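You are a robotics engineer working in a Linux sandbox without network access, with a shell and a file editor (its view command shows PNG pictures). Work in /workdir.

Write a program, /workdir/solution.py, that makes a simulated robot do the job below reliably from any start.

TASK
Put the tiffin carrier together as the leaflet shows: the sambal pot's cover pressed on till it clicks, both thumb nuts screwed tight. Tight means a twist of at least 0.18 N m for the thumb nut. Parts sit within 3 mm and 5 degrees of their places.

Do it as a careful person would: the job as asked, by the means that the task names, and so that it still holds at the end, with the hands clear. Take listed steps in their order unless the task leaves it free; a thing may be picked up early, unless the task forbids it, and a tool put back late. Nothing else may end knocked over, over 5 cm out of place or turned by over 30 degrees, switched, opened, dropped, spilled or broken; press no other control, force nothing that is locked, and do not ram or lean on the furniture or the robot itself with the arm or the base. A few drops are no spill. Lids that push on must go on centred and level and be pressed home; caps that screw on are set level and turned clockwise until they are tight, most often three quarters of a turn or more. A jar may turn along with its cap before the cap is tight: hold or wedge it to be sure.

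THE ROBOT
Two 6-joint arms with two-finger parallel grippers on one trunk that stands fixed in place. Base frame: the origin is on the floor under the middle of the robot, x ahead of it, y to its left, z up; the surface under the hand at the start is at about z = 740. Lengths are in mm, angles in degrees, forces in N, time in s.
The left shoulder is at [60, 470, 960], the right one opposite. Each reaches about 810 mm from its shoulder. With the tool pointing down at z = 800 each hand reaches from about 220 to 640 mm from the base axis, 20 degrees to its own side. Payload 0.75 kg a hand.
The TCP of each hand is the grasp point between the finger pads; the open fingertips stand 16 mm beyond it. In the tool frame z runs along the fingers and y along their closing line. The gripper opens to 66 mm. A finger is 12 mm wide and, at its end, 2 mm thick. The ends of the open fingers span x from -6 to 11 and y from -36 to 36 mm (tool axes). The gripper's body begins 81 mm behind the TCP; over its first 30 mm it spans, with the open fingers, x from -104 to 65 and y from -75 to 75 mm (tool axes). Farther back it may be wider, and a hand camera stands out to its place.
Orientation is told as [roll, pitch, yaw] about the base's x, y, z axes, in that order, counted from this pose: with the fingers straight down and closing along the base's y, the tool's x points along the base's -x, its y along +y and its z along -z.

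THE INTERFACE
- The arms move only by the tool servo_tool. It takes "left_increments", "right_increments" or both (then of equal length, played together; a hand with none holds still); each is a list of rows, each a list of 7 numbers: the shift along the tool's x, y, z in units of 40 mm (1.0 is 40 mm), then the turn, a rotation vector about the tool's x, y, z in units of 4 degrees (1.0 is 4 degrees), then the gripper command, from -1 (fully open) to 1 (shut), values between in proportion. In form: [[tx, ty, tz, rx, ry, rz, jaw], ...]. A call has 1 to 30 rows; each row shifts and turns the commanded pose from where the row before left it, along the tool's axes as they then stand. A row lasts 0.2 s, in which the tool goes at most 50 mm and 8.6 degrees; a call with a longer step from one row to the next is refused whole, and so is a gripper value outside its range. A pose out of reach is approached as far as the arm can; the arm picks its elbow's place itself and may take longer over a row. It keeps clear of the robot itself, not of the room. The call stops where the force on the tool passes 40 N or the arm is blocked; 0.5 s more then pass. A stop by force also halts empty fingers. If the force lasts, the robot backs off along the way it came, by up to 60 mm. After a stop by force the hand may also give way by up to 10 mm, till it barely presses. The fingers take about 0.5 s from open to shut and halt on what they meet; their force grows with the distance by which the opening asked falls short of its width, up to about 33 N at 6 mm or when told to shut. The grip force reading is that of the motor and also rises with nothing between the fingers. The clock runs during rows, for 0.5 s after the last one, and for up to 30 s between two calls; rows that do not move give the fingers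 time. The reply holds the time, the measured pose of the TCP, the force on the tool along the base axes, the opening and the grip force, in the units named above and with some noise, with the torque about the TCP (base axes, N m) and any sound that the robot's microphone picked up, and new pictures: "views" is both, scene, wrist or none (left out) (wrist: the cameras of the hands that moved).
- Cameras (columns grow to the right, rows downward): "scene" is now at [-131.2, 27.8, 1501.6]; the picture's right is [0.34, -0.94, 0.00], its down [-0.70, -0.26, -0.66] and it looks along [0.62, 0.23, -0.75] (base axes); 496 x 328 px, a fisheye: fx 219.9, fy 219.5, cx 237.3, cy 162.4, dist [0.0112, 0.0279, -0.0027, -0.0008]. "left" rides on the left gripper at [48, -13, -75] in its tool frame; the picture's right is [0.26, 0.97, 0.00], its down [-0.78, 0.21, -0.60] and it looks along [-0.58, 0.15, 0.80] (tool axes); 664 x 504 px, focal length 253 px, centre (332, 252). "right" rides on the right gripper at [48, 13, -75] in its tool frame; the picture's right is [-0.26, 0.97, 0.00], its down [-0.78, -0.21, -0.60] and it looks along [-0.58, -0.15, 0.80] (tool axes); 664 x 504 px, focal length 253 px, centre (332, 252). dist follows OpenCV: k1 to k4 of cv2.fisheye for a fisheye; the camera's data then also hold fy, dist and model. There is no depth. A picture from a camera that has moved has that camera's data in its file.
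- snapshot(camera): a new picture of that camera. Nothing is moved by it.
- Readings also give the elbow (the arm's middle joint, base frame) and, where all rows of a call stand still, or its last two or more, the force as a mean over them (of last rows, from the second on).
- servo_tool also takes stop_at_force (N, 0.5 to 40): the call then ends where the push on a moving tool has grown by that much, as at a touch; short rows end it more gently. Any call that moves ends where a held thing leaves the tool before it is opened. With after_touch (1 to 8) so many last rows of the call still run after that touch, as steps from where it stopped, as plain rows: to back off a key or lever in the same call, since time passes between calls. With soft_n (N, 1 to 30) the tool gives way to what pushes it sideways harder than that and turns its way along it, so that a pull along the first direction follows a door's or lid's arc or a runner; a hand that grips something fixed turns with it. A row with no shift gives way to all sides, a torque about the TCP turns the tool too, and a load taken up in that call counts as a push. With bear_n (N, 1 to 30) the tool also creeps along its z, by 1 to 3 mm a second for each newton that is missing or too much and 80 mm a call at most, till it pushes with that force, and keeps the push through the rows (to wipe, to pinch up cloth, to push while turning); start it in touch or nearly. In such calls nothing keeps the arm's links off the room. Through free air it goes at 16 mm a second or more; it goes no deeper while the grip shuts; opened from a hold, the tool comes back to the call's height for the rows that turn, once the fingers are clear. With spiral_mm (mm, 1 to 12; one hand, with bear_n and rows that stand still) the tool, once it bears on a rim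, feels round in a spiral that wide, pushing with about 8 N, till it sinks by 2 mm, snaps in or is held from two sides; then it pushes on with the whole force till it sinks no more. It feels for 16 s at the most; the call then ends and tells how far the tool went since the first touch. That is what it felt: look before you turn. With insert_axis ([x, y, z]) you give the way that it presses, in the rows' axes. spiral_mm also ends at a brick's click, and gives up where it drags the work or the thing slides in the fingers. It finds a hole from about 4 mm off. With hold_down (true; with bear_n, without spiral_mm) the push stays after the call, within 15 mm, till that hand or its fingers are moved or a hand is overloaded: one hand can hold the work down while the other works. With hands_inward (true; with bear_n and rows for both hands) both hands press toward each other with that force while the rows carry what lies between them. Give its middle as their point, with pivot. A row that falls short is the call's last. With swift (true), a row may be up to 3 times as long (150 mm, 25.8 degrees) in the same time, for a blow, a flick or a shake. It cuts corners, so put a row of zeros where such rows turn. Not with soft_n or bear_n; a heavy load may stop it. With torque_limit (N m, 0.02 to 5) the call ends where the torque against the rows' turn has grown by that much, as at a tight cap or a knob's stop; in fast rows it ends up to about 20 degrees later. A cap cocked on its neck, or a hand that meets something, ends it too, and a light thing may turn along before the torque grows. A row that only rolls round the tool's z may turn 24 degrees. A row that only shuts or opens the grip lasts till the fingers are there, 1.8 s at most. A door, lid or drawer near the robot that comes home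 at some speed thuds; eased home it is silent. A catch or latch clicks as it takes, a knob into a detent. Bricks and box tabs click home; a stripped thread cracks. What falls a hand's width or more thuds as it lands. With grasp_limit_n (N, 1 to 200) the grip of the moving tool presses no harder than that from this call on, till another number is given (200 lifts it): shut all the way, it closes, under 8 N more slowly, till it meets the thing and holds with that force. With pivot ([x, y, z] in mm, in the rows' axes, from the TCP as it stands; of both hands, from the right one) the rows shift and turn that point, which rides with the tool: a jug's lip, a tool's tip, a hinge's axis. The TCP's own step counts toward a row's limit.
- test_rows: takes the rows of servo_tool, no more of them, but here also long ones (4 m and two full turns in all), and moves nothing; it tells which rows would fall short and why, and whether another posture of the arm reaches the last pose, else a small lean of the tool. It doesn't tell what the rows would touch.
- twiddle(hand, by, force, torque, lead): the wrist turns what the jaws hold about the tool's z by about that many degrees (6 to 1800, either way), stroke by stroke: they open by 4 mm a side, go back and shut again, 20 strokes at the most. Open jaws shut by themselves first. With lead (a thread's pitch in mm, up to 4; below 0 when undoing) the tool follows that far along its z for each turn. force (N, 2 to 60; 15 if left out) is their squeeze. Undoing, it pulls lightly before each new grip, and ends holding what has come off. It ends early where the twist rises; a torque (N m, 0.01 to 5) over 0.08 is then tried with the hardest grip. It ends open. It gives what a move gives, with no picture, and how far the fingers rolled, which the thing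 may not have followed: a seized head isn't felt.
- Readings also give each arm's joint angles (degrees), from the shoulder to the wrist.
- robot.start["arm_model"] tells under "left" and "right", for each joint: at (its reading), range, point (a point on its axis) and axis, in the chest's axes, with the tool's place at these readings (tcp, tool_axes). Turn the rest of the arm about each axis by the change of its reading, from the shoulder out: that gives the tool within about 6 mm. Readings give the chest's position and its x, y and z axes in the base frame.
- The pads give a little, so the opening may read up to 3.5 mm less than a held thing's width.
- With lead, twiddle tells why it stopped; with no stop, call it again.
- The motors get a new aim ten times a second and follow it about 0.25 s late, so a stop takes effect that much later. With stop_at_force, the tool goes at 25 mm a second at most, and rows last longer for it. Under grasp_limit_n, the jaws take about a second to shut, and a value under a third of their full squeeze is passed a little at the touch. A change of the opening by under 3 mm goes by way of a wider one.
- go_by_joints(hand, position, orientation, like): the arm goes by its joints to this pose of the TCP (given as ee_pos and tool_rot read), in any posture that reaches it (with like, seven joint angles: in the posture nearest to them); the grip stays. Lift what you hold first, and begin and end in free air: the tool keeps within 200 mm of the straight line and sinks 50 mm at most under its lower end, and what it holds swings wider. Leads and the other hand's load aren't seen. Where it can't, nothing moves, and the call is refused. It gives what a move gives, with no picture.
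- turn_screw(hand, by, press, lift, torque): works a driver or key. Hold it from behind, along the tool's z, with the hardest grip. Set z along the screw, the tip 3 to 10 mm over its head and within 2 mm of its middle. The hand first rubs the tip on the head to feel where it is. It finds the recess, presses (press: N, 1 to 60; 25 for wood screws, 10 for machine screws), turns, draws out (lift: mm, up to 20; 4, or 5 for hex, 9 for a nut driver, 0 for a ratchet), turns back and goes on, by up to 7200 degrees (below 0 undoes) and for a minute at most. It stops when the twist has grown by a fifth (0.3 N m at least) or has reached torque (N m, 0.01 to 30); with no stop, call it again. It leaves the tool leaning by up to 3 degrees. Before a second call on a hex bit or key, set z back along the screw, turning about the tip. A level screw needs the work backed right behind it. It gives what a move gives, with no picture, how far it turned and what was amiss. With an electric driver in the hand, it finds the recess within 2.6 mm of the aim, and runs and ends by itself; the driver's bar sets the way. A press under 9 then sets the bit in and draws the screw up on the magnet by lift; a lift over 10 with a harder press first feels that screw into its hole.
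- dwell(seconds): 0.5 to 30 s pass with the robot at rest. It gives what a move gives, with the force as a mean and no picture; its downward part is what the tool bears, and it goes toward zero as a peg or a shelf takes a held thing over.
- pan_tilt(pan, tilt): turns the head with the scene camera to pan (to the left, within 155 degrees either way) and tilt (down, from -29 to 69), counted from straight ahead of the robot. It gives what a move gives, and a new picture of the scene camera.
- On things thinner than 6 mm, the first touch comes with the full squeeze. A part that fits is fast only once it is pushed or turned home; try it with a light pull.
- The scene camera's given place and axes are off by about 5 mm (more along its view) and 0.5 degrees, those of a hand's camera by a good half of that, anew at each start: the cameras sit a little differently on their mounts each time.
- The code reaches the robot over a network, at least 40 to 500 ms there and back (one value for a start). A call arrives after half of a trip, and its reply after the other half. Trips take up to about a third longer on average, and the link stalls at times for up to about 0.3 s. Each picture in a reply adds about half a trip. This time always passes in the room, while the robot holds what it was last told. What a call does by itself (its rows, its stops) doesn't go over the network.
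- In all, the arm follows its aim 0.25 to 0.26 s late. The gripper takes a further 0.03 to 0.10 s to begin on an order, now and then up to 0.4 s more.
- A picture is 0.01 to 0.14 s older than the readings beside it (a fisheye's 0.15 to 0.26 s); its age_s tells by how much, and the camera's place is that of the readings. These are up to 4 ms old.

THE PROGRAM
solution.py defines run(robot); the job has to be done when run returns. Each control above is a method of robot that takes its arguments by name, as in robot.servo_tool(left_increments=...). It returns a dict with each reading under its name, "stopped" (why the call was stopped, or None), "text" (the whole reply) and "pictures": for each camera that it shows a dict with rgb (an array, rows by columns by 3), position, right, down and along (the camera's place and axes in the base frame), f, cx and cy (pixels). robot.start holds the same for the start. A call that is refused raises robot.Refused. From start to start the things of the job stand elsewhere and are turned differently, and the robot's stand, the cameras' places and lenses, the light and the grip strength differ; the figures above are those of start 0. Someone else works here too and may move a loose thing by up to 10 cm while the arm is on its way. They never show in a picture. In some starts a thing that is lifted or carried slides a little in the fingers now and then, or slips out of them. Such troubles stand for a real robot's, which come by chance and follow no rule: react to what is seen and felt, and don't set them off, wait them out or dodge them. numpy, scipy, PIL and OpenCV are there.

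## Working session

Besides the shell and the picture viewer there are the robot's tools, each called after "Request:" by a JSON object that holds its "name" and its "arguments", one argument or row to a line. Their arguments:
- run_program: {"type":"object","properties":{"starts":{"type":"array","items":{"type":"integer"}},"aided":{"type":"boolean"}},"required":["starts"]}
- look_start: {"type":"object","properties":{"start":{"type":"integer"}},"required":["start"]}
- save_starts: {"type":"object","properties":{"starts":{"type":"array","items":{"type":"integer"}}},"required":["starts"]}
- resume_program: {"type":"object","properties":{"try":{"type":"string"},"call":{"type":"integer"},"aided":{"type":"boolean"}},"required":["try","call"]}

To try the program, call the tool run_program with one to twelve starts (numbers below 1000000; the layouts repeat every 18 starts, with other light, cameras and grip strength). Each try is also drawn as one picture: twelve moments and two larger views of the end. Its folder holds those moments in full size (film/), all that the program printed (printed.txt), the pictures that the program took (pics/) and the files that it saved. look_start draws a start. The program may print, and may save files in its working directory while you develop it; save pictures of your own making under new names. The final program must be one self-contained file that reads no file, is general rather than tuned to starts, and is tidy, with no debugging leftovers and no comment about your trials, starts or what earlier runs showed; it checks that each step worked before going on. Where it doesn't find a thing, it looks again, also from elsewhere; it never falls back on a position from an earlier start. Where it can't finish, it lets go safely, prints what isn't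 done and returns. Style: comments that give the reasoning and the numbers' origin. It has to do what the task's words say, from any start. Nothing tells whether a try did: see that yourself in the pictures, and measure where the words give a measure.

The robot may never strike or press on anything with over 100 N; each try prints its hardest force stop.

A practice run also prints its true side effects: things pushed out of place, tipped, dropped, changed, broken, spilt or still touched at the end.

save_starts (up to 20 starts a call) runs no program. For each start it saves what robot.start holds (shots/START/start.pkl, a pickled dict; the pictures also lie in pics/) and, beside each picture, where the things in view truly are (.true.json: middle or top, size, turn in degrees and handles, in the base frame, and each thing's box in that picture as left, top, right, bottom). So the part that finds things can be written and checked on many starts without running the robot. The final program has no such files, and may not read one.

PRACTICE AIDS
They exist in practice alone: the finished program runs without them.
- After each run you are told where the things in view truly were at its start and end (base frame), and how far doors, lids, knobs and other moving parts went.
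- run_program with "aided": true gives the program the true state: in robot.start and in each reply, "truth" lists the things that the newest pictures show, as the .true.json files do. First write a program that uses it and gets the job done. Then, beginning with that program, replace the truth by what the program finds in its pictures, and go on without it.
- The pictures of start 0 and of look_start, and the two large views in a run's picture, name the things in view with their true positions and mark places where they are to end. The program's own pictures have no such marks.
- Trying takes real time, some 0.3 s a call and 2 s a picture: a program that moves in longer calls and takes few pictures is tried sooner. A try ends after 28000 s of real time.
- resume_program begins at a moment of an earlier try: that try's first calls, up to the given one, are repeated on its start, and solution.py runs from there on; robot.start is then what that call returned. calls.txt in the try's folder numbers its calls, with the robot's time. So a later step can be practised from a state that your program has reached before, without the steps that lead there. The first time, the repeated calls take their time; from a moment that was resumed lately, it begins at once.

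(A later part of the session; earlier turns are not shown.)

```bash
cd /workdir; cat dev/aid.py dev/probe5.py dev/probe6.py dev/build.py dev/dry.py dev/odd.sh dev/zoom.py dev/show.py; ls runs
```

```text
# ---- development only: truth-based start ----
import pickle,time,os
np.set_printoptions(precision=2, suppress=True, linewidth=170)
LOG=open('log.txt','w'); TEXT=open('text.txt','w')
def log(*a): print(*a,file=LOG,flush=True)
KINDS={'tiffin frame':FRAME,'green tiffin tier':SLOTTED_TIER,'yellow tiffin tier':PLAIN_TIER,'pink tiffin tier':SEATED_TIER,'tier divider':DIVIDER,'sambal pot':POT,'sambal pot cover':COVER,'tiffin lid':LID,'tiffin handle':HANDLE,'thumb nut':NUT,'black tier tray':TIER_TRAY,'black lid tray':LID_TRAY,'tiffin leaflet':LEAFLET}
def truepose(t):
    n=t['name']; y=t['yaw']+(90 if n in('tier divider','black tier tray','black lid tray','tiffin leaflet') else 0)
    T=shift(*t['centre'][:2],t['centre'][2]-t['size'][2]/2 if t['tilt'] else t['foot_top_z'][0])@about(2,y)
    return T@shift(-96.5) if n=='tiffin leaflet' else T
class Spy:
    def __init__(s,robot): s.robot=robot; s.start=robot.start; s.truth={}; s.note(robot.start); s.n=0
    def note(s,r):
        for t in r.get('truth') or []:
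            s.truth[(t['name'],tuple(np.round(np.array(t['centre'])/20)) if t['name']=='thumb nut' else 0)]=t
        s.last=r
    def __getattr__(s,name):
        f=getattr(s.robot,name)
        if name=='Refused': return f
        def g(**k):
            r=f(**k); s.note(r); s.n+=1; print(s.n,name,r['text'].replace('\n',' | '),file=TEXT,flush=True); return r

        return g
SURVEY_DEV=[(330,300,1010,0,0,0),(430,300,1010,0,5,0),(420,430,1000,-90,-5,0),(440,280,1000,-90,12,0),(400,150,1010,-50,12,0),(330,110,1010,0,0,-15),(480,130,1020,0,15,-15)]
def truth_start(robot):
    room=Room(Spy(robot))
    for a in room.arms: a.anchor()
    for a in room.arms: room.park(a)
    for a in room.arms:
        for x,y,z,yaw,tl,roll in SURVEY_DEV:
            q=a.reach(shift(x,y*a.sign,z)@about(2,yaw*a.sign)@about(1,-tl)@about(0,roll*a.sign)@DOWN)
            a.follow([q]); room.photograph(a)
        room.park(a)
    for t in room.robot.truth.values():
        th=Thing(t['name'],KINDS[t['name']]); th.stay=Stay(truepose(t),spread(.5,(1.5,1.5,.5) if t['tilt'] else (.3,.3,.5))); room.things.append(th)
    P=room.pictures; room.pictures=[]
    for p in P:
        room.pictures.append(p)
        for th in room.things:
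            if th.kind in (SLOTTED_TIER,PLAIN_TIER,SEATED_TIER,LID) and np.linalg.norm(th.pose[:3,3]-p.camera[:3,3])<480 and p.edges_of(th.kind,th.pose,[])[1]>.6: room.sight(p,th)
        p.shelve()
    for k in range(4): room.adjust()
    S=[s for p in room.pictures for s in p.sightings]
    log(len(S),'match %.2f misfit %.1f'%(np.median([s.match for s in S]),np.median([s.misfit for s in S])),*[np.r_[a.offset,to_twist(inverse(a.told_mount)@a.mount)[:3]] for a in room.arms])
    return room
def named(room,key): return [t for t in room.things if t.name.endswith(key)]
import sys,types
def _mod():
    m=types.ModuleType(__name__); m.__dict__.update(globals()); sys.modules[__name__]=m
def _kinds(): return {k:v for k,v in globals().items() if isinstance(v,Kind)}
def resume(run,name,robot):
    room=load(f'/workdir/runs/{run}/{name}.pkl',robot); n=[l for l in open(f'/workdir/runs/{run}/log.txt') if l.startswith('SAVED '+name)][-1]; room.robot.n=int(n.split()[3]); return room
def save(room,name):
    _mod(); K={id(v):k for k,v in _kinds().items()}; big={id(p.rgb) for p in room.pictures}
    class P(pickle.Pickler):
        def persistent_id(s,o):
            if isinstance(o,Spy): return 'robot'
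            if isinstance(o,Adjustment) or id(o) in big or (isinstance(o,dict) and 'rgb' in o and 'position' in o): return 'none'
            return K.get(id(o))
    P(open(name+'.pkl','wb')).dump((room,room.robot.truth)); log('SAVED',name,'call',room.robot.n)
def load(path,robot):
    K=_kinds(); spy=Spy(robot)
    class U(pickle.Unpickler):
        def persistent_load(s,k): return spy if k=='robot' else K.get(k)
        def find_class(s,m,n): return globals()[n] if m==__name__ or m=='<run_path>' else super().find_class(m,n)
    room,tr=U(open(path,'rb')).load(); spy.truth=tr; return room
KEPT=[]
def keep(room,picture,doubts,found):
    im=(255*(picture.rgb/255.)**.7).astype(np.uint8); im=cv2.resize(im,None,fx=1.5,fy=1.5,interpolation=cv2.INTER_CUBIC)
    for th in doubts:
        if not th.stay: continue
        e,_=picture.edges_of(th.kind,th.stay.pose,room.known(th))
        for x in (picture.project(apply(inverse(picture.camera)@th.stay.pose,e[:,:3]))+.5)*1.5-.5: cv2.circle(im,tuple(int(v) for v in np.round(x*16)),12,(0,255,255) if th in found else (255,0,255),-1,cv2.LINE_AA,4)
    cv2.imwrite('look%03d.jpg'%room.pictures.index(picture),im[::-1,::-1,::-1],[1,88])
REC=open('sights.pkl','wb')
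def record(room,p,thing,doubt):
    pickle.dump(dict(n=room.pictures.index(p),side=p.arm.side,reading=p.reading,slip=p.slip,widths=[a.width for a in room.arms],screen=p.screens[0][1],cal=[(a.offset,a.mount) for a in room.arms],name=thing.name,held=bool(thing.holder),T=thing.stay.pose,doubt=doubt,others=[(o.name,o.pose) for o in room.known(thing)]),REC); REC.flush()
def truth(room,thing):
    T=[t for t in room.robot.truth.values() if t['name']==thing.name]; c=apply(thing.pose,(0,0,thing.kind.height/2)); t=min(T,key=lambda t:np.linalg.norm(c-t['centre']))
    return 'true %s yaw %s tilt %s | est %s yaw %.1f tilt %.1f'%(t['centre'],t['yaw'],t['tilt'],c.round(1),heading(thing.pose),tilt(thing.pose))
_play=Arm.play; STIFF=open('stiff.txt','w')
def _p(self,*a,**k):
    _play(self,*a,**k); r=self.reply; T=self.tcp_at(self.reading); F=np.array(r[self.side+'_wrist_force']); M=np.array(r[self.side+'_ft_torque'])+np.cross(T[:3,3]/1000,F)
    J=np.degrees(jacobian(self.shoulder,self.reading)); print(self.sign,*np.round(np.r_[self.reading,self.command-self.reading,J[:3].T@F/1000+J[3:].T@M],3),file=STIFF,flush=True)
Arm.play=_p
import traceback
def run(robot):
  try:
    room=truth_start(robot)
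    N=lambda k:named(room,k)[0]; O=[(0,0,0)]
    frame=N('frame'); place_frame(room,frame)
    thread(room,N('green tiffin tier'),4,43.5)
    insert(room,N('divider'),N('green tiffin tier'),shift(z=4.3)@about(2,90),31,55,[(50,0,0),(-50,0,0)])
    thread(room,N('yellow tiffin tier'),50,43.5)
    thread(room,N('pink tiffin tier'),96,43.5); save(room,'pink')
    insert(room,N('pot'),N('pink tiffin tier'),shift(z=5),7,40,O)
    arm=insert(room,N('cover'),N('pot'),shift(z=23),7,25,O); save(room,'cover')
    press_cover(room,arm,N('cover'))
    check_seat(room,N('cover'),N('pot'),shift(z=22),O)
    thread(room,N('lid'),141.5,7)
    thread(room,N('handle'),152,0); save(room,'handle')
    for nut,x in pairing(room,frame.pose,named(room,'nut'),(69,-69))[1]: screw(room,nut,x)
    for a in room.arms: room.park(a)
  except Exception: log(traceback.format_exc())
  log('cpu',time.process_time())
import traceback
def run(robot):
  global CALIBRATION_DOUBT
  try:
    room=resume('012_start2','cover',robot); room.pictures=[]; CALIBRATION_DOUBT=CALIBRATION_DOUBT/8
    for a in room.arms: a.cal0=np.r_[a.offset,to_twist(inverse(a.told_mount)@a.mount)]
    for t in room.things: t.stay=Stay(t.pose,spread(.5,.3))
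    N=lambda k:named(room,k)[0]; O=[(0,0,0)]; frame=room.frame; arm=room.arms[1]; cover=N('cover'); L=arm.other
    g=GRASPS[COVER][1]; pick(room,arm,cover,g)
    for k in range(2):
        room.travel(L,next(room.viewpoints(L,cover.pose[:3,3]))); room.look(L,[]); log('pulled',truth(room,cover),truth(room,N('pot')))
    room.park(L)
    room.travel(arm,arm.reach(shift(380,-30,1000)@about(0,75)@about(2,0)@DOWN,0) if arm.reach(shift(380,-30,1000)@about(0,75)@DOWN,0) is not None else arm.reach(shift(380,-30,1000)@about(2,60)@about(1,-70)@DOWN))
    for k in range(4):
        best=max(room.viewpoints(L,cover.pose[:3,3]),key=lambda q:-unit((L.tcp_at(q)@L.mount)[:3,3]-cover.pose[:3,3])@cover.pose[:3,2]-np.linalg.norm((L.tcp_at(q)@L.mount)[:3,3]-cover.pose[:3,3])/400+room.rng.uniform(0,.3))
        room.travel(L,best); room.renew(cover,cover.pose,spread(2,2)); room.look(L,[cover])
    save(room,'under')
  except Exception: log(traceback.format_exc())
import glob,sys
def source(upto='99'): return ''.join(open(f).read() for f in sorted(glob.glob('/workdir/src/*.py')) if f.split('/')[-1][:2]<=upto)
if __name__=='__main__':
    s=source()
    for f in sys.argv[1:]: s+='\n'+open(f).read()
    open('/workdir/solution.py','w').write(s)
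"""dry.py probe layouts : kinematic dry run, perfect arm, synthetic sightings"""
import sys,os,pickle,time; sys.path.insert(0,'/workdir/dev')
os.environ['OPENBLAS_NUM_THREADS']='1'
import build
os.makedirs('/tmp/dry%d'%os.getpid(),exist_ok=True); os.chdir('/tmp/dry%d'%os.getpid())
exec(build.source()+open('/workdir/dev/aid.py').read()+open('/workdir/'+sys.argv[1]).read())
LAY=pickle.load(open('/tmp/layouts.pkl','rb'))
class Fake:
    class Refused(Exception): pass
    def __init__(s,start):
        s.start=start; s.r={k:v for k,v in start.items() if k!='pictures'}; s.r.update(stopped=None,text='',truth=[]); s.T={}; s.rows=0; s.calls=0
        for side in('left','right'): s.T[side]=pose(Rotation.from_euler('xyz',start[side+'_tool_rot'],degrees=True).as_matrix(),start[side+'_ee_pos'])@DOWN
        s.mount={k:inverse(s.T[k])@camera_pose(start['pictures'][k]) for k in s.T}; s.read=dict(s.T)
    def reply(s,side):
        sh=np.array([60.,470*(1 if side=='left' else -1),960]); q=joints_for(sh,s.T[side])
        if q is not None: s.read[side]=joint_frames(sh,q-SAG)[-1]
        T=s.read[side]; s.r[side+'_ee_pos']=T[:3,3].tolist(); s.r[side+'_tool_rot']=Rotation.from_matrix((T@DOWN)[:3,:3]).as_euler('xyz',degrees=True).tolist(); s.calls+=1
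        return dict(s.r)
    def servo_tool(s,**k):
        side='left' if 'left_increments' in k else 'right'
        for r in k[side+'_increments']:
            assert np.linalg.norm(r[:3])<=1.25 and (np.linalg.norm(r[3:6])<=2.15 or (np.abs(r[:5]).max()<1e-6 and abs(r[5])<=6)),r
            s.T[side]=s.T[side]@from_twist(np.array(r[:6])*spread(40,4)); s.rows+=1
        s.r[side+'_grip_width']=max((1-r[6])*33,WIDTH[0] if r[6]>.99 else 0)
        return s.reply(side)
    def go_by_joints(s,hand,position,orientation):
        s.T[hand]=pose(Rotation.from_euler('xyz',orientation,degrees=True).as_matrix(),position)@DOWN; return s.reply(hand)
    def twiddle(s,hand,**k): return dict(s.reply(hand),stopped='twist')
    def snapshot(s,camera):
        C=s.read[camera]@s.mount[camera]; return dict(pictures={camera:dict(rgb=np.zeros((4,4,3),np.uint8),position=C[:3,3],right=C[:3,0],down=C[:3,1],along=C[:3,2])})
DEAD_BAND*=0; WIDTH=[0]
_pick=pick
def pick(room,arm,thing,grasp): WIDTH[0]=grasp.width; return _pick(room,arm,thing,grasp)
def best_sighting(picture,kind,guess,doubt,others,rng):
    s=Sighting.__new__(Sighting); t=Thing('',kind); t.stay=Stay(guess,spread(1,1)); s.weights=picture.foresee(t,others); s.target=np.zeros(6); s.pose=guess; s.seen=inverse(picture.camera)@guess
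    s.match=s.merit=s.share=float(s.weights.any()); s.misfit=s.stay=None; return s
keep=record=save=lambda *a:None
truth=lambda *a:''
def truth_start(robot):
    room=Room(Spy(robot))
    for a in room.arms: a.anchor()
    for t in LAY[st]:
        th=Thing(t['name'],KINDS[t['name']]); th.stay=Stay(truepose(t),spread(.5,.5)); room.things.append(th)
    for a in room.arms: room.park(a)
    return room
CALIBRATION_DOUBT=CALIBRATION_DOUBT/15
for st in map(int,sys.argv[2].split(',')):
    LOG=open(f'/tmp/dry_{st}.txt','w'); t=time.time(); R=Fake(pickle.load(open(f'/workdir/shots/{st}/start.pkl','rb'))); run(R); L=open(f'/tmp/dry_{st}.txt').read().split('\n')
    print(st,'%.0fs'%(time.time()-t),R.calls,'calls',[l for l in L if l.startswith(('site','aside'))],[l.strip()[:110] for l in L if 'Error' in l or 'Trouble:' in l or ', in run' in l],flush=True)
#!/bin/bash
# lines of the replies that are not readings
awk -F' \\| ' '{split($1,a," "); for(i=1;i<=NF;i++){ s=$i; if(i==1){sub(/^[0-9]+ [a-z_]+ /,"",s)}; if(s !~ /^(left_|right_|chest|head|t:|(left|right) joints allow|$)/) print a[1],a[2],s}}' $1/text.txt | grep -v "snapshot" | cut -c1-${2:-260}
"""zoom.py RUN name-suffix n,n,n : crops of the looks round a thing"""
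import sys; sys.path.insert(0,'/workdir/dev')
from h import *
def sights(run):
    f=open(f'/workdir/runs/{run}/sights.pkl','rb'); out=[]
    while True:
        try: out.append(pickle.load(f))
        except Exception: return out
def restore(run,d,room=None):
    st=int(run.split('start')[1]); room=room or Room(FakeRobot(pickle.load(open(f'/workdir/runs/{run}/start.pkl','rb')) if os.path.exists(f'/workdir/runs/{run}/start.pkl') else pickle.load(open(f'/workdir/shots/{st}/start.pkl','rb'))))
    for a,(o,m),w in zip(room.arms,d['cal'],d['widths']): a.offset,a.mount,a.width=o,m,w
    a=room.arms[d['side']=='right']; a.other.reading=d['screen']
    P=Picture.__new__(Picture); View.__init__(P,a,d['reading'],room.arms); P.sightings=[]; P.slip=d['slip']; P.shelve()
    fs=sorted(f for f in glob.glob(f'/workdir/runs/{run}/pics/*.png') if 'scene' not in f and '/000_' not in f)
    P.rgb=cv2.imread(fs[d['n']])[...,::-1].copy()
    others=[]
    for n,T in d['others']:
        t=Thing(n,KINDS[n]); t.stay=Stay(T,spread(1,1)); others.append(t)
    return room,P,others
if __name__=='__main__':
    run,key=sys.argv[1:3]; ns=[int(a) for a in sys.argv[3].split(',')]; S=sights(run); ims=[]; size=int(sys.argv[4]) if len(sys.argv)>4 else 480
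    for n in ns:
        d=[d for d in S if d['n']==n and d['name'].endswith(key)][-1]; room,P,others=restore(run,d); k=KINDS[d['name']]
        s=best_sighting(P,k,d['T'],d['doubt'],others,np.random.default_rng(0)); print(n,round(s.match,2),round(s.share,2))
        ims.append(overlay(P,[(k,s.pose)],others,size,25))
    mont(ims,min(4,len(ims)),labels=ns)
import sys,cv2,glob; sys.path.insert(0,'/workdir/dev')
from mont import mont
run=sys.argv[1]; ns=[int(a) for a in sys.argv[2].split(',')]; sc=float(sys.argv[3]) if len(sys.argv)>3 else .66; cols=int(sys.argv[4]) if len(sys.argv)>4 else 3
mont([cv2.imread(f'/workdir/runs/{run}/look{n:03d}.jpg')[...,::-1] for n in ns],min(cols,len(ns)),scale=sc,labels=ns)
002_start5
003_start4
004_start4
005_start13
005_start2
006_start0
006_start1
006_start10
006_start11
006_start2
006_start3
006_start4
006_start5
006_start6
006_start7
006_start8
006_start9
007_start12
007_start13
007_start14
007_start15
007_start16
007_start17
008_start4
008_start9
009_start1
009_start10
009_start4
010_start0
010_start1
010_start2
010_start4
011_start0
011_start1
011_start4
012_start0
012_start1
012_start2
012_start4
013_start2
014_start2
015_start2
```

View /workdir/start0/pics/000_scene.png

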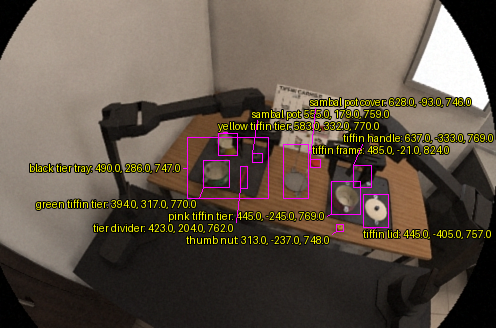

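```bash
cd /workdir; cat dev/h.py dev/mont.py; ls runs/012_start2 | head -30; ls runs/012_start2/pics | head -20; tail -60 runs/012_start2/log.txt | cut -c1-220; cat runs/013_start2/log.txt | cut -c1-220 | tail -40
```

```text
"""dev harness"""
import sys,pickle,time,glob,os; sys.path.insert(0,'/workdir/dev')
import build; exec(build.source(os.environ.get('UPTO','99')))
log=print; keep=record=lambda *a:None
from mont import mont,plot
np.set_printoptions(precision=2, suppress=True, linewidth=170)
KINDS={'tiffin frame':FRAME,'green tiffin tier':SLOTTED_TIER,'yellow tiffin tier':PLAIN_TIER,'pink tiffin tier':SEATED_TIER,'tier divider':DIVIDER,'sambal pot':POT,'sambal pot cover':COVER,'tiffin lid':LID,'tiffin handle':HANDLE,'thumb nut':NUT,'black tier tray':TIER_TRAY,'black lid tray':LID_TRAY,'tiffin leaflet':LEAFLET}
def truepose(t):
    n=t['name']; y=t['yaw']+(90 if n in('tier divider','black tier tray','black lid tray','tiffin leaflet') else 0)
    T=shift(*t['centre'][:2],t['centre'][2]-t['size'][2]/2 if t['tilt'] else t['foot_top_z'][0])@about(2,y)
    return T@shift(-96.5) if n=='tiffin leaflet' else T
class FakeRobot:
    def __init__(s,start): s.start=start
def loadsurvey(run):
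    L=pickle.load(open(f'/workdir/runs/{run}/log.pkl','rb')); R=FakeRobot(L['start']); arms=[Arm(R,s) for s in('left','right')]; pics=[]; truth={}
    for s in L['shots']:
        a=arms[s['side']=='right']; a.width=s['width']; pics.append(Picture(a,s['pic'],[]))
        for t in s['truth']: truth[(t['name'],tuple(np.round(np.array(t['centre'])/20)))]=t
    return arms,pics,list(truth.values())
def overlay(pic,items,others=(),size=400,pad=10,full=False,flip=True):
    U=[]
    for kind,T in items:
        e,_=pic.edges_of(kind,T,others); U.append(pic.project(apply(inverse(pic.camera)@T,e[:,:3])))
    u=np.vstack(U)
    if full or len(u)<3: lo,hi=np.array([0,0]),pic.arm.size
    else: lo=np.maximum(u.min(0).astype(int)-pad,0); hi=np.minimum(u.max(0).astype(int)+pad,pic.arm.size)
    S=size/(hi-lo).max(); im=cv2.resize((255*(pic.rgb[lo[1]:hi[1],lo[0]:hi[0]]/255.)**.7).astype(np.uint8),None,fx=S,fy=S,interpolation=cv2.INTER_CUBIC)
    for x in (u-lo+.5)*S-.5: cv2.circle(im,tuple(int(v) for v in np.round(x*16)),14,(255,0,255),-1,cv2.LINE_AA,4)
    return im[::-1,::-1] if flip else im
def loadroom(run,name='room.pkl'):
    D=pickle.load(open(f'/workdir/runs/{run}/{name}','rb')); room=Room(FakeRobot(D['start']))
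    for a,(o,m) in zip(room.arms,D['cal']): a.offset,a.mount=o,m
    for n,T in D['things']:
        th=Thing(n,KINDS[n]); th.stay=Stay(T,spread(1,1)); room.things.append(th)
    for p in D['pics']:
        a=room.arms[p['side']=='right']; o=a.other; a.width=p['width'] if p['tag']!='hand' else 66; o.width=p['width']; o.reading=p['screens'][0][1]
        P=Picture.__new__(Picture); View.__init__(P,a,p['reading'],room.arms); P.rgb=p['rgb']; P.sightings=[]; P.slip=p['slip']; P.tag=p['tag']; P.shelve(); room.pictures.append(P)
    return room
def named(room,key): return [t for t in room.things if t.name.endswith(key)]
def crop(pic,th,size=400,pad=8,dots=True):
    u=pic.project(apply(inverse(pic.camera)@th.pose,th.kind.points))
    lo=np.maximum(u.min(0).astype(int)-pad,0); hi=np.minimum(u.max(0).astype(int)+pad,pic.arm.size)
    S=size/(hi-lo).max(); im=cv2.resize((255*(pic.rgb[lo[1]:hi[1],lo[0]:hi[0]]/255.)**.6).astype(np.uint8),None,fx=S,fy=S,interpolation=cv2.INTER_CUBIC)
    if dots:
        e,_=pic.edges_of(th.kind,th.pose,[]); u=pic.project(apply(inverse(pic.camera)@th.pose,e[:,:3]))
        for x in (u-lo+.5)*S-.5: cv2.circle(im,tuple(int(v) for v in np.round(x*16)),16,(0,255,255),-1,cv2.LINE_AA,4)
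    return im[::-1,::-1]
def wire(im,pic,T,body,S=1,col=(0,255,255)):
    for c in body.corners:
        P=apply(inverse(pic.camera)@T,c)
        for i in range(8):
            for b in (1,2,4):
                if not i&b:
                    L=P[i]+(P[i|b]-P[i])*np.linspace(0,1,12)[:,None]; L=L[L[:,2]>5]
                    if len(L)>1: cv2.polylines(im,[np.round(((pic.project(L)+.5)*S-.5)*16).astype(np.int32)],False,col,1,cv2.LINE_AA,4)
import sys,pickle,numpy as np,cv2
def mont(ims,cols,out='/tmp/m.png',scale=1,labels=None):
    ims=[cv2.resize(np.ascontiguousarray(i),None,fx=scale,fy=scale,interpolation=cv2.INTER_CUBIC if scale>1 else cv2.INTER_AREA) for i in ims]
    h=max(i.shape[0] for i in ims);w=max(i.shape[1] for i in ims); rows=-(-len(ims)//cols)
    W=np.zeros((rows*h,cols*w,3),np.uint8)
    for k,i in enumerate(ims):
        if i.ndim==2: i=np.dstack([i]*3)
        i=i.copy()
        if labels is not None: cv2.putText(i,str(labels[k]),(4,16),0,.55,(0,255,255),1,cv2.LINE_AA)
        W[k//cols*h:k//cols*h+i.shape[0],k%cols*w:k%cols*w+i.shape[1]]=i
    cv2.imwrite(out,W[...,::-1])
def plot(x,y,size=(240,200),lines=True,title=''):
    x=np.asarray(x,float);Y=np.asarray(y,float).reshape(len(x),-1); im=np.full((size[1],size[0],3),255,np.uint8)
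    lo=np.array([x.min(),Y.min()]);hi=np.array([x.max(),Y.max()]); f=lambda p:((np.array(p)-lo)/(hi-lo+1e-9)*[size[0]-20,-(size[1]-40)]+[10,size[1]-18]).astype(np.int32)
    z=f([0,0]); cv2.line(im,(int(z[0]),0),(int(z[0]),size[1]),(200,200,200)); cv2.line(im,(0,int(z[1])),(size[0],int(z[1])),(200,200,200))
    for k,c in zip(range(Y.shape[1]),[(200,0,0),(0,150,0),(0,0,220),(200,150,0),(150,0,150),(0,150,150)]):
        P=f(np.c_[x,Y[:,k]])
        if lines: cv2.polylines(im,[P],False,tuple(int(v*.4+150) for v in c),1,cv2.LINE_AA)
        for p in P: cv2.circle(im,(int(p[0]),int(p[1])),1,c,-1)
    cv2.putText(im,'%s y %.2f..%.2f'%(title,lo[1],hi[1]),(3,12),0,.4,(0,0,0),1,cv2.LINE_AA); cv2.putText(im,'x %.2f..%.2f'%(lo[0],hi[0]),(3,size[1]-4),0,.4,(0,0,0),1,cv2.LINE_AA); cv2.rectangle(im,(0,0),(size[0]-1,size[1]-1),(0,0,0))
    return im
calls.txt
cover.pkl
film
film.png
log.txt
look014.jpg
look015.jpg
look016.jpg
look017.jpg
look018.jpg
look019.jpg
look020.jpg
look021.jpg
look022.jpg
look023.jpg
look024.jpg
look025.jpg
look026.jpg
look027.jpg
look028.jpg
look029.jpg
look030.jpg
look031.jpg
look032.jpg
look033.jpg
look034.jpg
look035.jpg
look036.jpg
look037.jpg
look038.jpg
000_left.json
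000_left.png
000_right.json
000_right.png
000_scene.json
000_scene.png
007_left.json
007_left.png
010_left.json
010_left.png
012_left.json
012_left.png
015_left.json
015_left.png
017_left.json
017_left.png
020_left.json
020_left.png
022_left.json
022_left.png
   view left blur 3.86 -> 1.94 moves
   look 69 left pink tiffin tier match 0.62 share 0.78 [ 1.06  0.36  0.92  0.18 -1.01 -0.34] sd 2.1
   look 69 left sambal pot match 0.64 share 0.64 [ 0.23 -0.14  1.   -0.62  0.45 -0.01] sd 1.3
   look 69 left sambal pot cover match 0.77 share 0.72 [-0.16 -0.34 -2.28 -1.84  0.38  0.01] sd 4.1
   view left blur 1.19 -> 0.67 moves
   look 70 left pink tiffin tier match 0.77 share 0.73 [-1.16 -1.13 -1.19  0.43  0.29  0.14] sd 1.4
   look 70 left sambal pot match 0.69 share 0.54 [-0.36  0.5   0.01 -0.01 -0.35  0.  ] sd 0.9
   look 70 left sambal pot cover match 0.83 share 0.78 [-0.61 -0.36 -0.83  0.54 -0.43 -0.08] sd 1.2
   view right blur 0.44 -> 0.43 stays
   look 71 right pink tiffin tier match 0.72 share 0.63 [-0.73  0.88 -0.62  0.08  0.48  0.46] sd 1.1
   look 71 right sambal pot match 0.69 share 0.30 [-1.27  0.1   0.26  0.24 -0.65 -0.  ] sd 0.6
   look 71 right sambal pot cover match 0.85 share 0.87 [-0.08  0.   -0.02  0.66  0.55  1.72] sd 0.5
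  measured blur 0.35 true [331.0, -8.0, 895.0] yaw -144.0 tilt 1 | est [330.8  -7.9 895.1] yaw -23.3 tilt 1.1 true [329.0, -8.0, 857.0] yaw -83.0 tilt 0 | est [329.2  -7.3 856.5] yaw -24.8 tilt 1.0
   settled [-0.24 -0.1   2.27  0.11  0.11 -0.15]
   entered [ 1.15  1.11  6.62  0.54 -0.27 -0.09]
   in hand at [-0.57 -1.5   0.37  0.12  0.65  0.1 ] False
   view right blur 3.14 -> 0.52 stays
   look 72 right pink tiffin tier match 0.78 share 0.80 [-0.48  0.96 -0.05  1.31 -0.67  0.22] sd 2.5
   look 72 right sambal pot cover match 0.78 share 1.00 [-1.06 -0.38  1.85 -2.23  2.37  0.1 ] sd 3.6
   view left blur 0.43 -> 0.27 stays
   look 73 left pink tiffin tier match 0.76 share 0.88 [-0.2  -1.3  -0.38 -0.66  0.05 -0.3 ] sd 1.3
   look 73 left sambal pot cover match 0.89 share 1.00 [ 0.19 -0.13 -0.43  2.14 -2.04  0.04] sd 0.9
  measured blur 0.27 true [329.0, -8.0, 871.0] yaw -146.0 tilt 0 | est [329.1  -7.8 870.5] yaw -24.7 tilt 1.0 true [330.0, -8.0, 862.0] yaw 155.0 tilt 0 | est [330.1  -8.4 861.2] yaw 155.2 tilt 0.6
SEAT sambal pot cover [-0.72 -0.38  1.14 -0.38  0.83  0.04] true [329.0, -8.0, 871.0] yaw -146.0 tilt 0 | est [329.1  -7.8 870.5] yaw -24.7 tilt 1.0
SAVED cover call 363
press 5 [ 0.39 -1.06 -0.61 -0.01  0.01  0.  ] [2.8, 6.3, 11.7] False
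press 10 [ 0.03 -1.58 -0.62 -0.02  0.01  0.  ] [3.3, 4.5, 13.9] False
press 15 [-0.45 -2.55 -0.71 -0.02  0.01  0.  ] [-1.3, -1.6, 18.1] False
press 20 [-0.73 -2.73 -0.73 -0.02  0.02  0.01] [-7.0, -11.3, 18.7] False
press 25 [-1.36 -3.16 -0.61 -0.03  0.01  0.  ] [-3.3, -5.0, 25.2] False
press 30 [-1.64 -3.58 -0.74 -0.04  0.02 -0.  ] [-6.9, -11.3, 27.0] False
Traceback (most recent call last):
  File "solution.py", line 1631, in run
    press_cover(room,arm,N('cover'))
    ~~~~~~~~~~~^^^^^^^^^^^^^^^^^^^^^
  File "solution.py", line 1503, in press_cover
    arm.steer(shift(z=70) @ tool, touching=True)
    ~~~~~~~~~^^^^^^^^^^^^^^^^^^^^^^^^^^^^^^^^^^^
  File "solution.py", line 263, in steer
    self.follow(list(way + change * (np.arange(len(way))[:, None] + 1) / len(way)), pace, touching)
    ~~~~~~~~~~~^^^^^^^^^^^^^^^^^^^^^^^^^^^^^^^^^^^^^^^^^^^^^^^^^^^^^^^^^^^^^^^^^^^^^^^^^^^^^^^^^^^^
  File "solution.py", line 227, in follow
    self.play(commands, rest=1)
    ~~~~~~~~~^^^^^^^^^^^^^^^^^^
  File "solution.py", line 1615, in _p
    _play(self,*a,**k); r=self.reply; T=self.tcp_at(self.reading); F=np.array(r[self.side+'_wrist_force']); M=np.array(r[self.side+'_ft_torque'])+np.cross(T[:3,3]/1000,F)
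    ~~~~~^^^^^^^^^^^^^
  File "solution.py", line 200, in play
    self.take_reading(self.robot.servo_tool(**{self.side + "_increments": rows[first:first + 30]}, **options))
                      ~~~~~~~~~~~~~~~~~~~~~^^^^^^^^^^^^^^^^^^^^^^^^^^^^^^^^^^^^^^^^^^^^^^^^^^^^^^^^^^^^^^^^^^
  File "solution.py", line 1555, in g
    r=f(**k); s.note(r); s.n+=1; return r
Refused: row 1 steps farther than a row can; nothing moved

cpu 76.347238524
press 32 [ 0.34  0.31 -0.24  0.01  0.01 -0.  ] [-2.3, -2.8, 31.1] False
t: 639.6
left_ee_pos: [308.5, 397.9, 1027.1]
left_tool_rot: [-2.7, 0.6, 1.8]
left_wrist_force: [2.0, -1.9, -1.8]
left_mean force: [0.89, -1.04, -1.74]
left_ft_torque: [0.03, -0.06, 0.09]
left_grip_width: 51.5
left_finger_force: 0.0
left_joint angles: [14.0, -18.7, 0.0, 115.7, 2.8, 82.9, 15.5]
left_elbow: [22.0, 480.2, 1263.1]
right_ee_pos: [330.3, -10.1, 895.1]
right_tool_rot: [-0.3, 1.8, -25.5]
right_wrist_force: [-2.3, -2.8, 31.1]
right_mean force: [-1.94, -1.86, 31.26]
right_ft_torque: [0.19, -0.08, 0.02]
right_grip_width: 20.0
right_finger_force: 0.1
right_joint angles: [58.9, 40.5, 0.0, 60.0, 1.9, 79.9, 84.0]
right_elbow: [184.2, -263.9, 1148.9]
right joints allow a turn about the tool's z of: [90.0, -260.0]
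chest position: [-0.3, -0.0, 960.0]
chest axes: [[1.0, 0.0, 0.0003], [0.0, 1.0, 0.0], [-0.0003, 0.0, 1.0]]
head pan, tilt: [0.5, 58.0]
Traceback (most recent call last):
  File "solution.py", line 1642, in run
    check_seat(room,N('cover'),N('pot'),shift(z=22),O)
    ~~~~~~~~~~^^^^^^^^^^^^^^^^^^^^^^^^^^^^^^^^^^^^^^^^
  File "solution.py", line 1445, in check_seat
    room.measure(thing, landmarks(room)[:2 if base is room.frame else 1], points, 1.0, room.arms, 2)
    ~~~~~~~~~~~~^^^^^^^^^^^^^^^^^^^^^^^^^^^^^^^^^^^^^^^^^^^^^^^^^^^^^^^^^^^^^^^^^^^^^^^^^^^^^^^^^^^^
  File "solution.py", line 1127, in measure
    self.belief = self.adjust()
                  ~~~~~~~~~~~^^
  File "solution.py", line 1055, in adjust
    pictures = [picture for picture in self.pictures[:-1] if picture.sightings]
                                                             ^^^^^^^^^^^^^^^^^
AttributeError: 'Picture' object has no attribute 'sightings'

cpu 1.23088698
```

```bash
cd /workdir; ls runs/012_start2 runs/014_start2 | grep -v look; sed -n 340,365p runs/012_start2/calls.txt | cut -c1-200; grep -il "click\|sound\|hear" runs/*/*.txt; for r in 013_start2 014_start2 015_start2 011_start0 011_start4; do echo $r; [ -f runs/$r/text.txt ] && dev/odd.sh runs/$r | head -20; done; cat runs/014_start2/log.txt | cut -c1-200 | head -50
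```

```text
runs/012_start2:
calls.txt
cover.pkl
film
film.png
log.txt
pics
pink.pkl
printed.txt
sights.pkl
solution.py
stiff.txt

runs/014_start2:
calls.txt
film
film.png
handle.pkl
log.txt
nut0.pkl
pics
printed.txt
sights.pkl
solution.py
stiff.txt
text.txt
340 581.5 s servo_tool
341 584.2 s servo_tool
342 585.4 s servo_tool
343 586.5 s servo_tool
344 592.1 s servo_tool
345 592.2 s snapshot
346 597.0 s servo_tool
347 599.5 s servo_tool
348 600.5 s servo_tool
349 600.7 s snapshot
350 602.7 s snapshot
351 604.4 s servo_tool
352 605.4 s servo_tool
353 606.5 s servo_tool
354 607.5 s servo_tool
355 608.6 s servo_tool
356 609.7 s servo_tool
357 610.7 s servo_tool
358 612.8 s servo_tool
359 613.9 s servo_tool
360 615.3 s servo_tool
361 617.2 s servo_tool
362 617.4 s snapshot
363 618.2 s snapshot
364 620.4 s servo_tool
365 624.4 s servo_tool
013_start2
014_start2
549 twiddle fingers rolled: 241.0
549 twiddle strokes: 4
551 twiddle fingers rolled: 3.0
551 twiddle strokes: 3
551 twiddle stopped: the arm has no room for the strokes
015_start2
011_start0
011_start4
true [329.0, -7.0, 871.0] yaw -147.0 tilt 0 | est [329.1  -7.8 870.5] yaw -24.7 tilt 1.0 true [329.0, -7.0, 857.0] yaw -84.0 tilt 0 | est [329.8  -7.9 856.1] yaw -24.8 tilt 0.7
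pulled true [329.0, -7.0, 871.0] yaw -147.0 tilt 0 | est [329.1  -7.8 870.5] yaw -24.7 tilt 1.0 true [329.0, -7.0, 857.0] yaw -84.0 tilt 0 | est [329.8  -7.9 856.1] yaw -24.8 tilt 0.7
8 [-0.36 -0.28 -0.26 -0.    0.   -0.  ] [3.0, 6.7, 13.2]
16 [-0.38 -0.19  0.03 -0.    0.01 -0.  ] [-0.3, 0.0, 18.1]
24 [-0.51  0.46  3.01  0.    0.01 -0.01] [-3.1, -4.0, 22.9]
32 [ 0.35  3.13 17.79  0.03  0.   -0.01] [4.0, 9.5, 24.4]
pushed true [328.0, -11.0, 871.0] yaw -148.0 tilt 0 | est [329.1  -7.8 870.5] yaw -24.7 tilt 1.0 true [329.0, -7.0, 857.0] yaw -84.0 tilt 0 | est [329.8  -7.9 856.1] yaw -24.8 tilt 0.7
   view right blur 3.14 -> 0.52 stays
   look 3 right pink tiffin tier match 0.80 share 0.80 [-0.72 -0.25  0.17  0.82 -0.78  0.71] sd 4.3
   look 3 right sambal pot cover match 0.88 share 1.00 [ 0.59  0.45  1.84 -2.98 -5.47  1.69] sd 3.6
   view left blur 0.43 -> 0.23 stays
   look 4 left pink tiffin tier match 0.74 share 0.84 [-0.71 -0.38 -0.04 -0.23  0.05 -0.1 ] sd 3.7
   look 4 left sambal pot cover match 0.94 share 0.64 [ 0.41 -0.04  0.09  2.88  4.91 -0.33] sd 0.9
  measured blur 0.24 true [331.0, -7.0, 871.0] yaw -149.0 tilt 0 | est [331.2  -7.  870.8] yaw -23.8 tilt 1.4 true [330.0, -8.0, 862.0] yaw 156.0 tilt 0 | est [331.2  -8.3 861.3] yaw 155.8 tilt 0.5
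SEAT sambal pot cover [ 0.23  0.59  2.29 -0.07 -0.86  0.4 ] true [331.0, -7.0, 871.0] yaw -149.0 tilt 0 | est [331.2  -7.  870.8] yaw -23.8 tilt 1.4
fetch tiffin lid right [ 0.  0. 18.] 0.0
   look 5 right tiffin lid match 0.82 share 0.91 [ 0.51 -0.44 -2.71  0.1  -0.16 -0.02] sd 3.3
pick tiffin lid right miss [ 0.42  0.42 -0.39  0.25 -0.09 -0.09] [17. 29. 18. -0. 42. 17.]
   width 20.0 20.0
   view left blur 5.19 -> 1.39 moves
   look 6 left pink tiffin tier match 0.74 share 0.52 [-0.44  1.    0.76  0.49 -0.32  0.38] sd 3.7
   look 6 left tiffin frame match 0.70 share 0.39 [ 0.43  0.44  0.26  0.39 -0.19 -0.46] sd 1.2
   look 6 left tiffin lid match 0.77 share 0.81 [ 2.58  0.57  0.36 -2.43  0.26 -0.36] sd 4.3
   view left blur 0.74 -> 0.69 moves
   look 7 left pink tiffin tier match 0.79 share 0.47 [ 0.61  0.23  0.82  0.24 -0.39 -0.18] sd 1.4
   look 7 left tiffin frame match 0.68 share 0.46 [-0.3  -0.27  0.21 -0.4  -0.16 -0.25] sd 0.7
   look 7 left tiffin lid match 0.81 share 0.80 [ 0.4  -0.4  -0.19  0.24 -0.2   0.03] sd 0.7
   view right blur 0.54 -> 0.52 stays
   look 8 right pink tiffin tier match 0.00 share 0.01  sd 1.7
   look 8 right pink tiffin tier match 0.00 share 0.01  sd 1.7
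   look 8 right tiffin frame match 0.00 share 0.01  sd 2.0
   look 8 right tiffin frame match 0.00 share 0.01  sd 2.0
   look 8 right tiffin lid match 0.84 share 0.42 [ 0.93 -0.08  0.39  2.16 -0.49  0.26] sd 1.6
   view left blur 0.54 -> 0.57 moves
   look 9 left pink tiffin tier match 0.75 share 0.45 [ 0.16  0.16 -0.14 -0.12  0.06  0.02] sd 1.2
   look 9 left tiffin frame match 0.76 share 0.44 [-0.    0.26  0.01  0.24 -0.01 -0.04] sd 0.7
   look 9 left tiffin lid match 0.83 share 0.72 [ 0.41 -0.22  0.93 -0.42  0.08  0.02] sd 0.6
   view left blur 0.46 -> 0.50 moves
   look 10 left pink tiffin tier match 0.58 share 0.72 [ 0.79  0.17 -0.38 -0.09  0.09  0.04] sd 1.3
   look 10 left tiffin frame match 0.85 share 0.31 [ 0.88 -0.14  0.74 -0.05 -0.29 -0.18] sd 0.6
   look 10 left tiffin lid match 0.66 share 0.97 [ 0.3   0.97  2.39  1.65 -0.27  0.03] sd 0.5
   look 10 left tiffin lid match 0.67 share 0.97 [ 0.16  1.8   2.44  1.74 -0.24  0.35] sd 0.5
   view left blur 0.44 -> 0.48 moves
   look 11 left pink tiffin tier match 0.61 share 0.83 [ 0.68 -0.42  0.57  0.12 -0.48 -0.34] sd 1.0
   look 11 left tiffin frame match 0.67 share 0.21 [-0.03  0.27 -0.04 -0.13  0.02 -0.25] sd 0.6
   look 11 left tiffin lid match 0.60 share 0.98 [ 0.33 -0.98  0.68  0.03 -0.16 -0.08] sd 0.5
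   view left blur 0.42 -> 0.46 moves
   look 12 left pink tiffin tier match 0.73 share 0.66 [-0.12 -0.67  0.28  0.1  -0.2  -0.19] sd 1.2
   look 12 left tiffin frame match 0.70 share 0.37 [-0.18  0.06 -0.21  0.05 -0.06 -0.05] sd 0.6
   look 12 left tiffin lid match 0.89 share 0.87 [ 0.72 -1.84  0.16  0.29 -0.11  0.13] sd 0.5
```

```bash
cd /workdir; for r in 011_start0 011_start1 011_start4 012_start0 012_start1; do echo == $r; awk '/fetch sambal pot cover/{p=1} p' runs/$r/log.txt | grep -v "look\|view" | cut -c1-230 | head -22; done; tail -22 runs/014_start2/log.txt | grep -v "look\|view\|^left_\|^right_" | cut -c1-220
```

```text
== 011_start0
== 011_start1
== 011_start4
== 012_start0
fetch sambal pot cover right [0. 0. 5.] 2.5
pick sambal pot cover right miss [ 0.34  1.05 -0.51  0.33 -0.11  0.13] [ 32.  64. -43.   4.  40.  -8.]
   width 49.3 32.6
  measured blur 0.37 true [340.0, -2.0, 892.0] yaw 169.0 tilt 1 | est [339.   -4.3 893.3] yaw 34.3 tilt 0.9 true [339.0, 0.0, 857.0] yaw -43.0 tilt 0 | est [337.2  -2.7 856.5] yaw 34.2 tilt 0.8
   settled [ 0.58 -0.35  0.04  0.12 -0.07 -0.19]
   entered [-1.68 -1.9  -1.3  -0.16  0.54 -0.05]
   lower [-3.76 -3.72 -7.52 -0.8   1.31 -0.43] [1.0, 1.7, 9.7] 49.3
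   lower [-4.23 -3.16 -6.61 -0.94  1.23 -0.13] [1.1, -0.3, 7.5] 49.3
   in hand at [ 5.21  0.24  6.66  0.11 -2.09  0.13] False
  measured blur 0.17 true [342.0, 3.0, 875.0] yaw 168.0 tilt 9 | est [340.3  -0.7 873.5] yaw 34.1 tilt 9.3 true [339.0, 1.0, 862.0] yaw -145.0 tilt 0 | est [337.1  -2.5 860.5] yaw -145.8 tilt 0.7
SEAT sambal pot cover [ 2.82  0.21  3.94 -0.75 10.   -0.03] true [342.0, 3.0, 875.0] yaw 168.0 tilt 9 | est [340.3  -0.7 873.5] yaw 34.1 tilt 9.3
SAVED cover call 340
press 5 [-1.4  -1.42 -1.14 -0.01  0.01 -0.  ] [1.7, 1.9, 10.6] False
press 10 [-2.43 -2.01 -0.89 -0.01  0.02  0.  ] [-0.2, 0.1, 12.2] False
press 15 [-3.4  -3.33 -0.5  -0.02  0.02 -0.01] [-0.5, 0.4, 17.1] False
press 20 [-5.01 -3.97 -0.13 -0.03  0.03 -0.  ] [-3.2, -6.3, 18.0] False
press 25 [-6.09 -5.58  0.36 -0.03  0.04 -0.01] [-0.1, -0.2, 20.6] False
press 30 [-7.61 -6.23  0.42 -0.04  0.05 -0.  ] [-5.7, -9.8, 21.0] False
Traceback (most recent call last):
  File "solution.py", line 1631, in run
    press_cover(room,arm,N('cover'))
    ~~~~~~~~~~~^^^^^^^^^^^^^^^^^^^^^
== 012_start1
fetch sambal pot cover right [0. 0. 5.] 1.25
pick sambal pot cover right miss [-0.42 -0.2   0.12  0.3   0.1   0.07] [48. 34. 14. 22. 40. 89.]
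   width 48.8 33.2
   settled [0.05 0.22 0.61 0.24 0.14 0.23]
   entered [-0.54 -1.48 -0.15  0.09  0.11  0.28]
   lower [-1.2  -2.43 -7.62 -0.57  0.6   0.09] [-2.4, -1.9, 5.5] 48.8
   lower [-1.33 -2.94 -7.41 -0.6   0.35 -0.79] [-3.2, -4.8, 9.6] 48.8
   in hand at [-0.46 -3.18  7.42 -0.72  0.68  0.79] False
  measured blur 0.23 true [353.0, -2.0, 874.0] yaw 3.0 tilt 11 | est [351.3  -1.1 873.7] yaw 165.3 tilt 11.4 true [351.0, -4.0, 862.0] yaw -44.0 tilt 0 | est [349.8  -3.2 861.1] yaw 135.0 tilt 0.8
SEAT sambal pot cover [-0.28 -1.85  4.55 11.56 -0.49  0.29] true [353.0, -2.0, 874.0] yaw 3.0 tilt 11 | est [351.3  -1.1 873.7] yaw 165.3 tilt 11.4
SAVED cover call 312
press 5 [-0.4  -0.7  -3.14 -0.01  0.   -0.01] [2.0, 4.7, 12.1] False
press 10 [-0.66 -1.18 -3.11 -0.02  0.01  0.01] [1.7, -1.0, 14.1] False
press 15 [-0.9  -1.6  -2.32 -0.02  0.01 -0.  ] [0.6, 1.8, 18.5] False
press 20 [-1.08 -2.    3.59 -0.02  0.01  0.  ] [-0.3, -0.8, 17.0] False
press 25 [-1.16 -2.37  3.63 -0.03  0.02 -0.  ] [-6.5, -11.4, 18.1] False
press 30 [-1.22 -2.48  3.48 -0.03  0.02  0.  ] [-3.9, -5.5, 22.6] False
Traceback (most recent call last):
  File "solution.py", line 1631, in run
    press_cover(room,arm,N('cover'))
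    ~~~~~~~~~~~^^^^^^^^^^^^^^^^^^^^^
  File "solution.py", line 1503, in press_cover
chest position: [0.0, -0.0, 960.0]
chest axes: [[1.0, 0.0, 0.0], [0.0, 1.0, 0.0], [0.0, 0.0, 1.0]]
head pan, tilt: [0.5, 58.0]
fingers rolled: 3.0
strokes: 3
stopped: the arm has no room for the strokes
[-5.86  3.99  6.1  -0.06  0.04 -1.64] [ 65.  38. -32.   3.  84. 176.]
true [267.0, 20.0, 912.0] yaw 94.0 tilt 0 | est [274.1  13.6 910.9] yaw -110.9 tilt 3.5 true [340.0, -2.0, 824.0] yaw -22.0 tilt 0 | est [330.1  -8.9 824.2] yaw 155.1 tilt 0.3
  measured blur 0.96 true [276.0, 24.0, 911.0] yaw -169.0 tilt 0 | est [276.2  23.  911.1] yaw 157.1 tilt 0.2 true [340.0, -2.0, 824.0] yaw -22.0 tilt 0 | est [339.7  -1.8 824.2] yaw 157.0 tilt 0.4
SEAT thumb nut [-0.39  1.59  5.67  0.18  0.11  0.11] true [276.0, 24.0, 911.0] yaw -169.0 tilt 0 | est [276.2  23.  911.1] yaw 157.1 tilt 0.2
cpu 46.756389531
```

```bash
cd /workdir; grep -v "view " runs/012_start4/log.txt | grep -n "yellow\|fetch\|SEAT\|Trouble\|^site\|aside" | cut -c1-200 | head -40; cat runs/012_start4/film/*.txt 2>/dev/null | head; ls runs/012_start4/film; tail -3 runs/012_start4/calls.txt
```

```text
2:   look 0 left yellow tiffin tier match 0.85 share 1.00 [ 0.36  0.53  0.21  0.12 -0.02 -0.21] sd 2.3
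4:   look 1 left yellow tiffin tier match 0.84 share 1.00 [-0.23 -0.06  0.53 -0.    0.07  0.1 ] sd 1.0
6:   look 2 left yellow tiffin tier match 0.84 share 0.86 [ 0.13  0.23  0.03  0.13 -0.26  0.12] sd 1.0
7:   look 4 left yellow tiffin tier match 0.91 share 0.62 [ 0.06 -0.43  0.16 -0.04 -0.07 -0.12] sd 1.9
9:   look 6 left yellow tiffin tier match 0.93 share 0.91 [ 0.73  0.11 -0.34 -0.02 -0.19  0.13] sd 1.5
18:site [330.   0. 740.] 35.0 []
19:fetch tiffin frame right [ 69.   0. 110.] 1.2246467991473532e-16
31:fetch green tiffin tier left [28.3  45.29 36.  ] 1.6
68:SEAT green tiffin tier [-0.05 -0.92 -0.3   0.01 -0.18 -0.03] true [332.0, -3.0, 770.0] yaw 35.0 tilt 0 | est [333.2  -3.4 769.1] yaw 35.3 tilt 0.2
69:fetch tier divider left [-16.   0.  26.] 1.8900000000000001
92:SEAT tier divider [-0.19 -0.31  1.18  0.1   0.04 -0.13] true [334.0, -5.0, 768.0] yaw -145.0 tilt 0 | est [333.5  -4.7 766.6] yaw -54.6 tilt 0.5
93:fetch yellow tiffin tier left [ 0.  53.4 36. ] 0.0
94:   look 33 left yellow tiffin tier match 0.81 share 0.57 [-1.08 -0.52 -0.35  0.32  0.17  0.04] sd 3.0
95:pick yellow tiffin tier left miss [ 0.88 -0.61  0.79 -0.09 -0.25 -0.05] [-17.  45. -16.   0.  61.  63.]
99:   look 34 right yellow tiffin tier match 0.19 share 0.88 [ 10.27   3.81 -11.6    5.36  -1.64   5.51] sd 5.7
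100:   look 34 right yellow tiffin tier match 0.21 share 0.88 [ 11.22   4.41 -12.56   4.61  -1.46  -5.41] sd 5.7
104:   look 35 right yellow tiffin tier match 0.17 share 0.91 [ -0.82   0.97 -12.47   8.24  -1.85   2.37] sd 5.6
105:   look 35 right yellow tiffin tier match 0.23 share 0.88 [39.86 -4.27  6.14 -4.47  8.   32.34] sd 5.6
108:   look 36 right yellow tiffin tier match 0.20 share 0.63 [10.89  5.04 -3.77  6.69 -1.83  3.81] sd 5.6
109:   look 36 right yellow tiffin tier match 0.16 share 0.64 [13.49  9.56 -4.26 12.62 -2.97 -0.61] sd 5.6
112:   look 37 right yellow tiffin tier match 0.25 share 0.83 [  7.17   0.1  -11.88   1.82  -0.78   3.39] sd 5.6
113:   look 37 right yellow tiffin tier match 0.27 share 0.75 [  9.02   4.85 -11.98   8.43  -1.91  11.73] sd 5.6
116:   look 38 right yellow tiffin tier match 0.15 share 0.89 [14.82  5.08 -7.23  2.83  0.99  5.91] sd 5.6
117:   look 38 right yellow tiffin tier match 0.23 share 0.98 [ 44.01  -8.92 -10.62   5.42  -2.59  15.99] sd 5.6
120:   look 39 right yellow tiffin tier match 0.18 share 0.85 [22.88 -0.15  2.39  0.99 -2.11  9.8 ] sd 5.6
121:   look 39 right yellow tiffin tier match 0.18 share 0.82 [ -0.89 -10.79   0.49 -12.96 -19.03   0.15] sd 5.6
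124:   look 40 right yellow tiffin tier match 0.16 share 0.94 [ 9.74 -0.9  -3.83 -1.61 -0.88  1.39] sd 5.6
125:   look 40 right yellow tiffin tier match 0.21 share 0.96 [ 29.56 -13.01   9.85 -13.25 -18.61  -1.14] sd 5.6
128:    thread(room,N('yellow tiffin tier'),50,43.5)
137:    raise Trouble(f"the {thing.name if thing not in seen else pair[-1].name} is not to be seen where it should be")
138:<run_path>.Trouble: the yellow tiffin tier is not to be seen where it should be
00_0s.png
01_22s.png
02_42s.png
03_58s.png
04_78s.png
05_98s.png
06_122s.png
07_146s.png
08_174s.png
09_206s.png
10_249s.png
11_291s.png
173 288.2 s snapshot
174 290.9 s servo_tool
175 290.9 s snapshot
```

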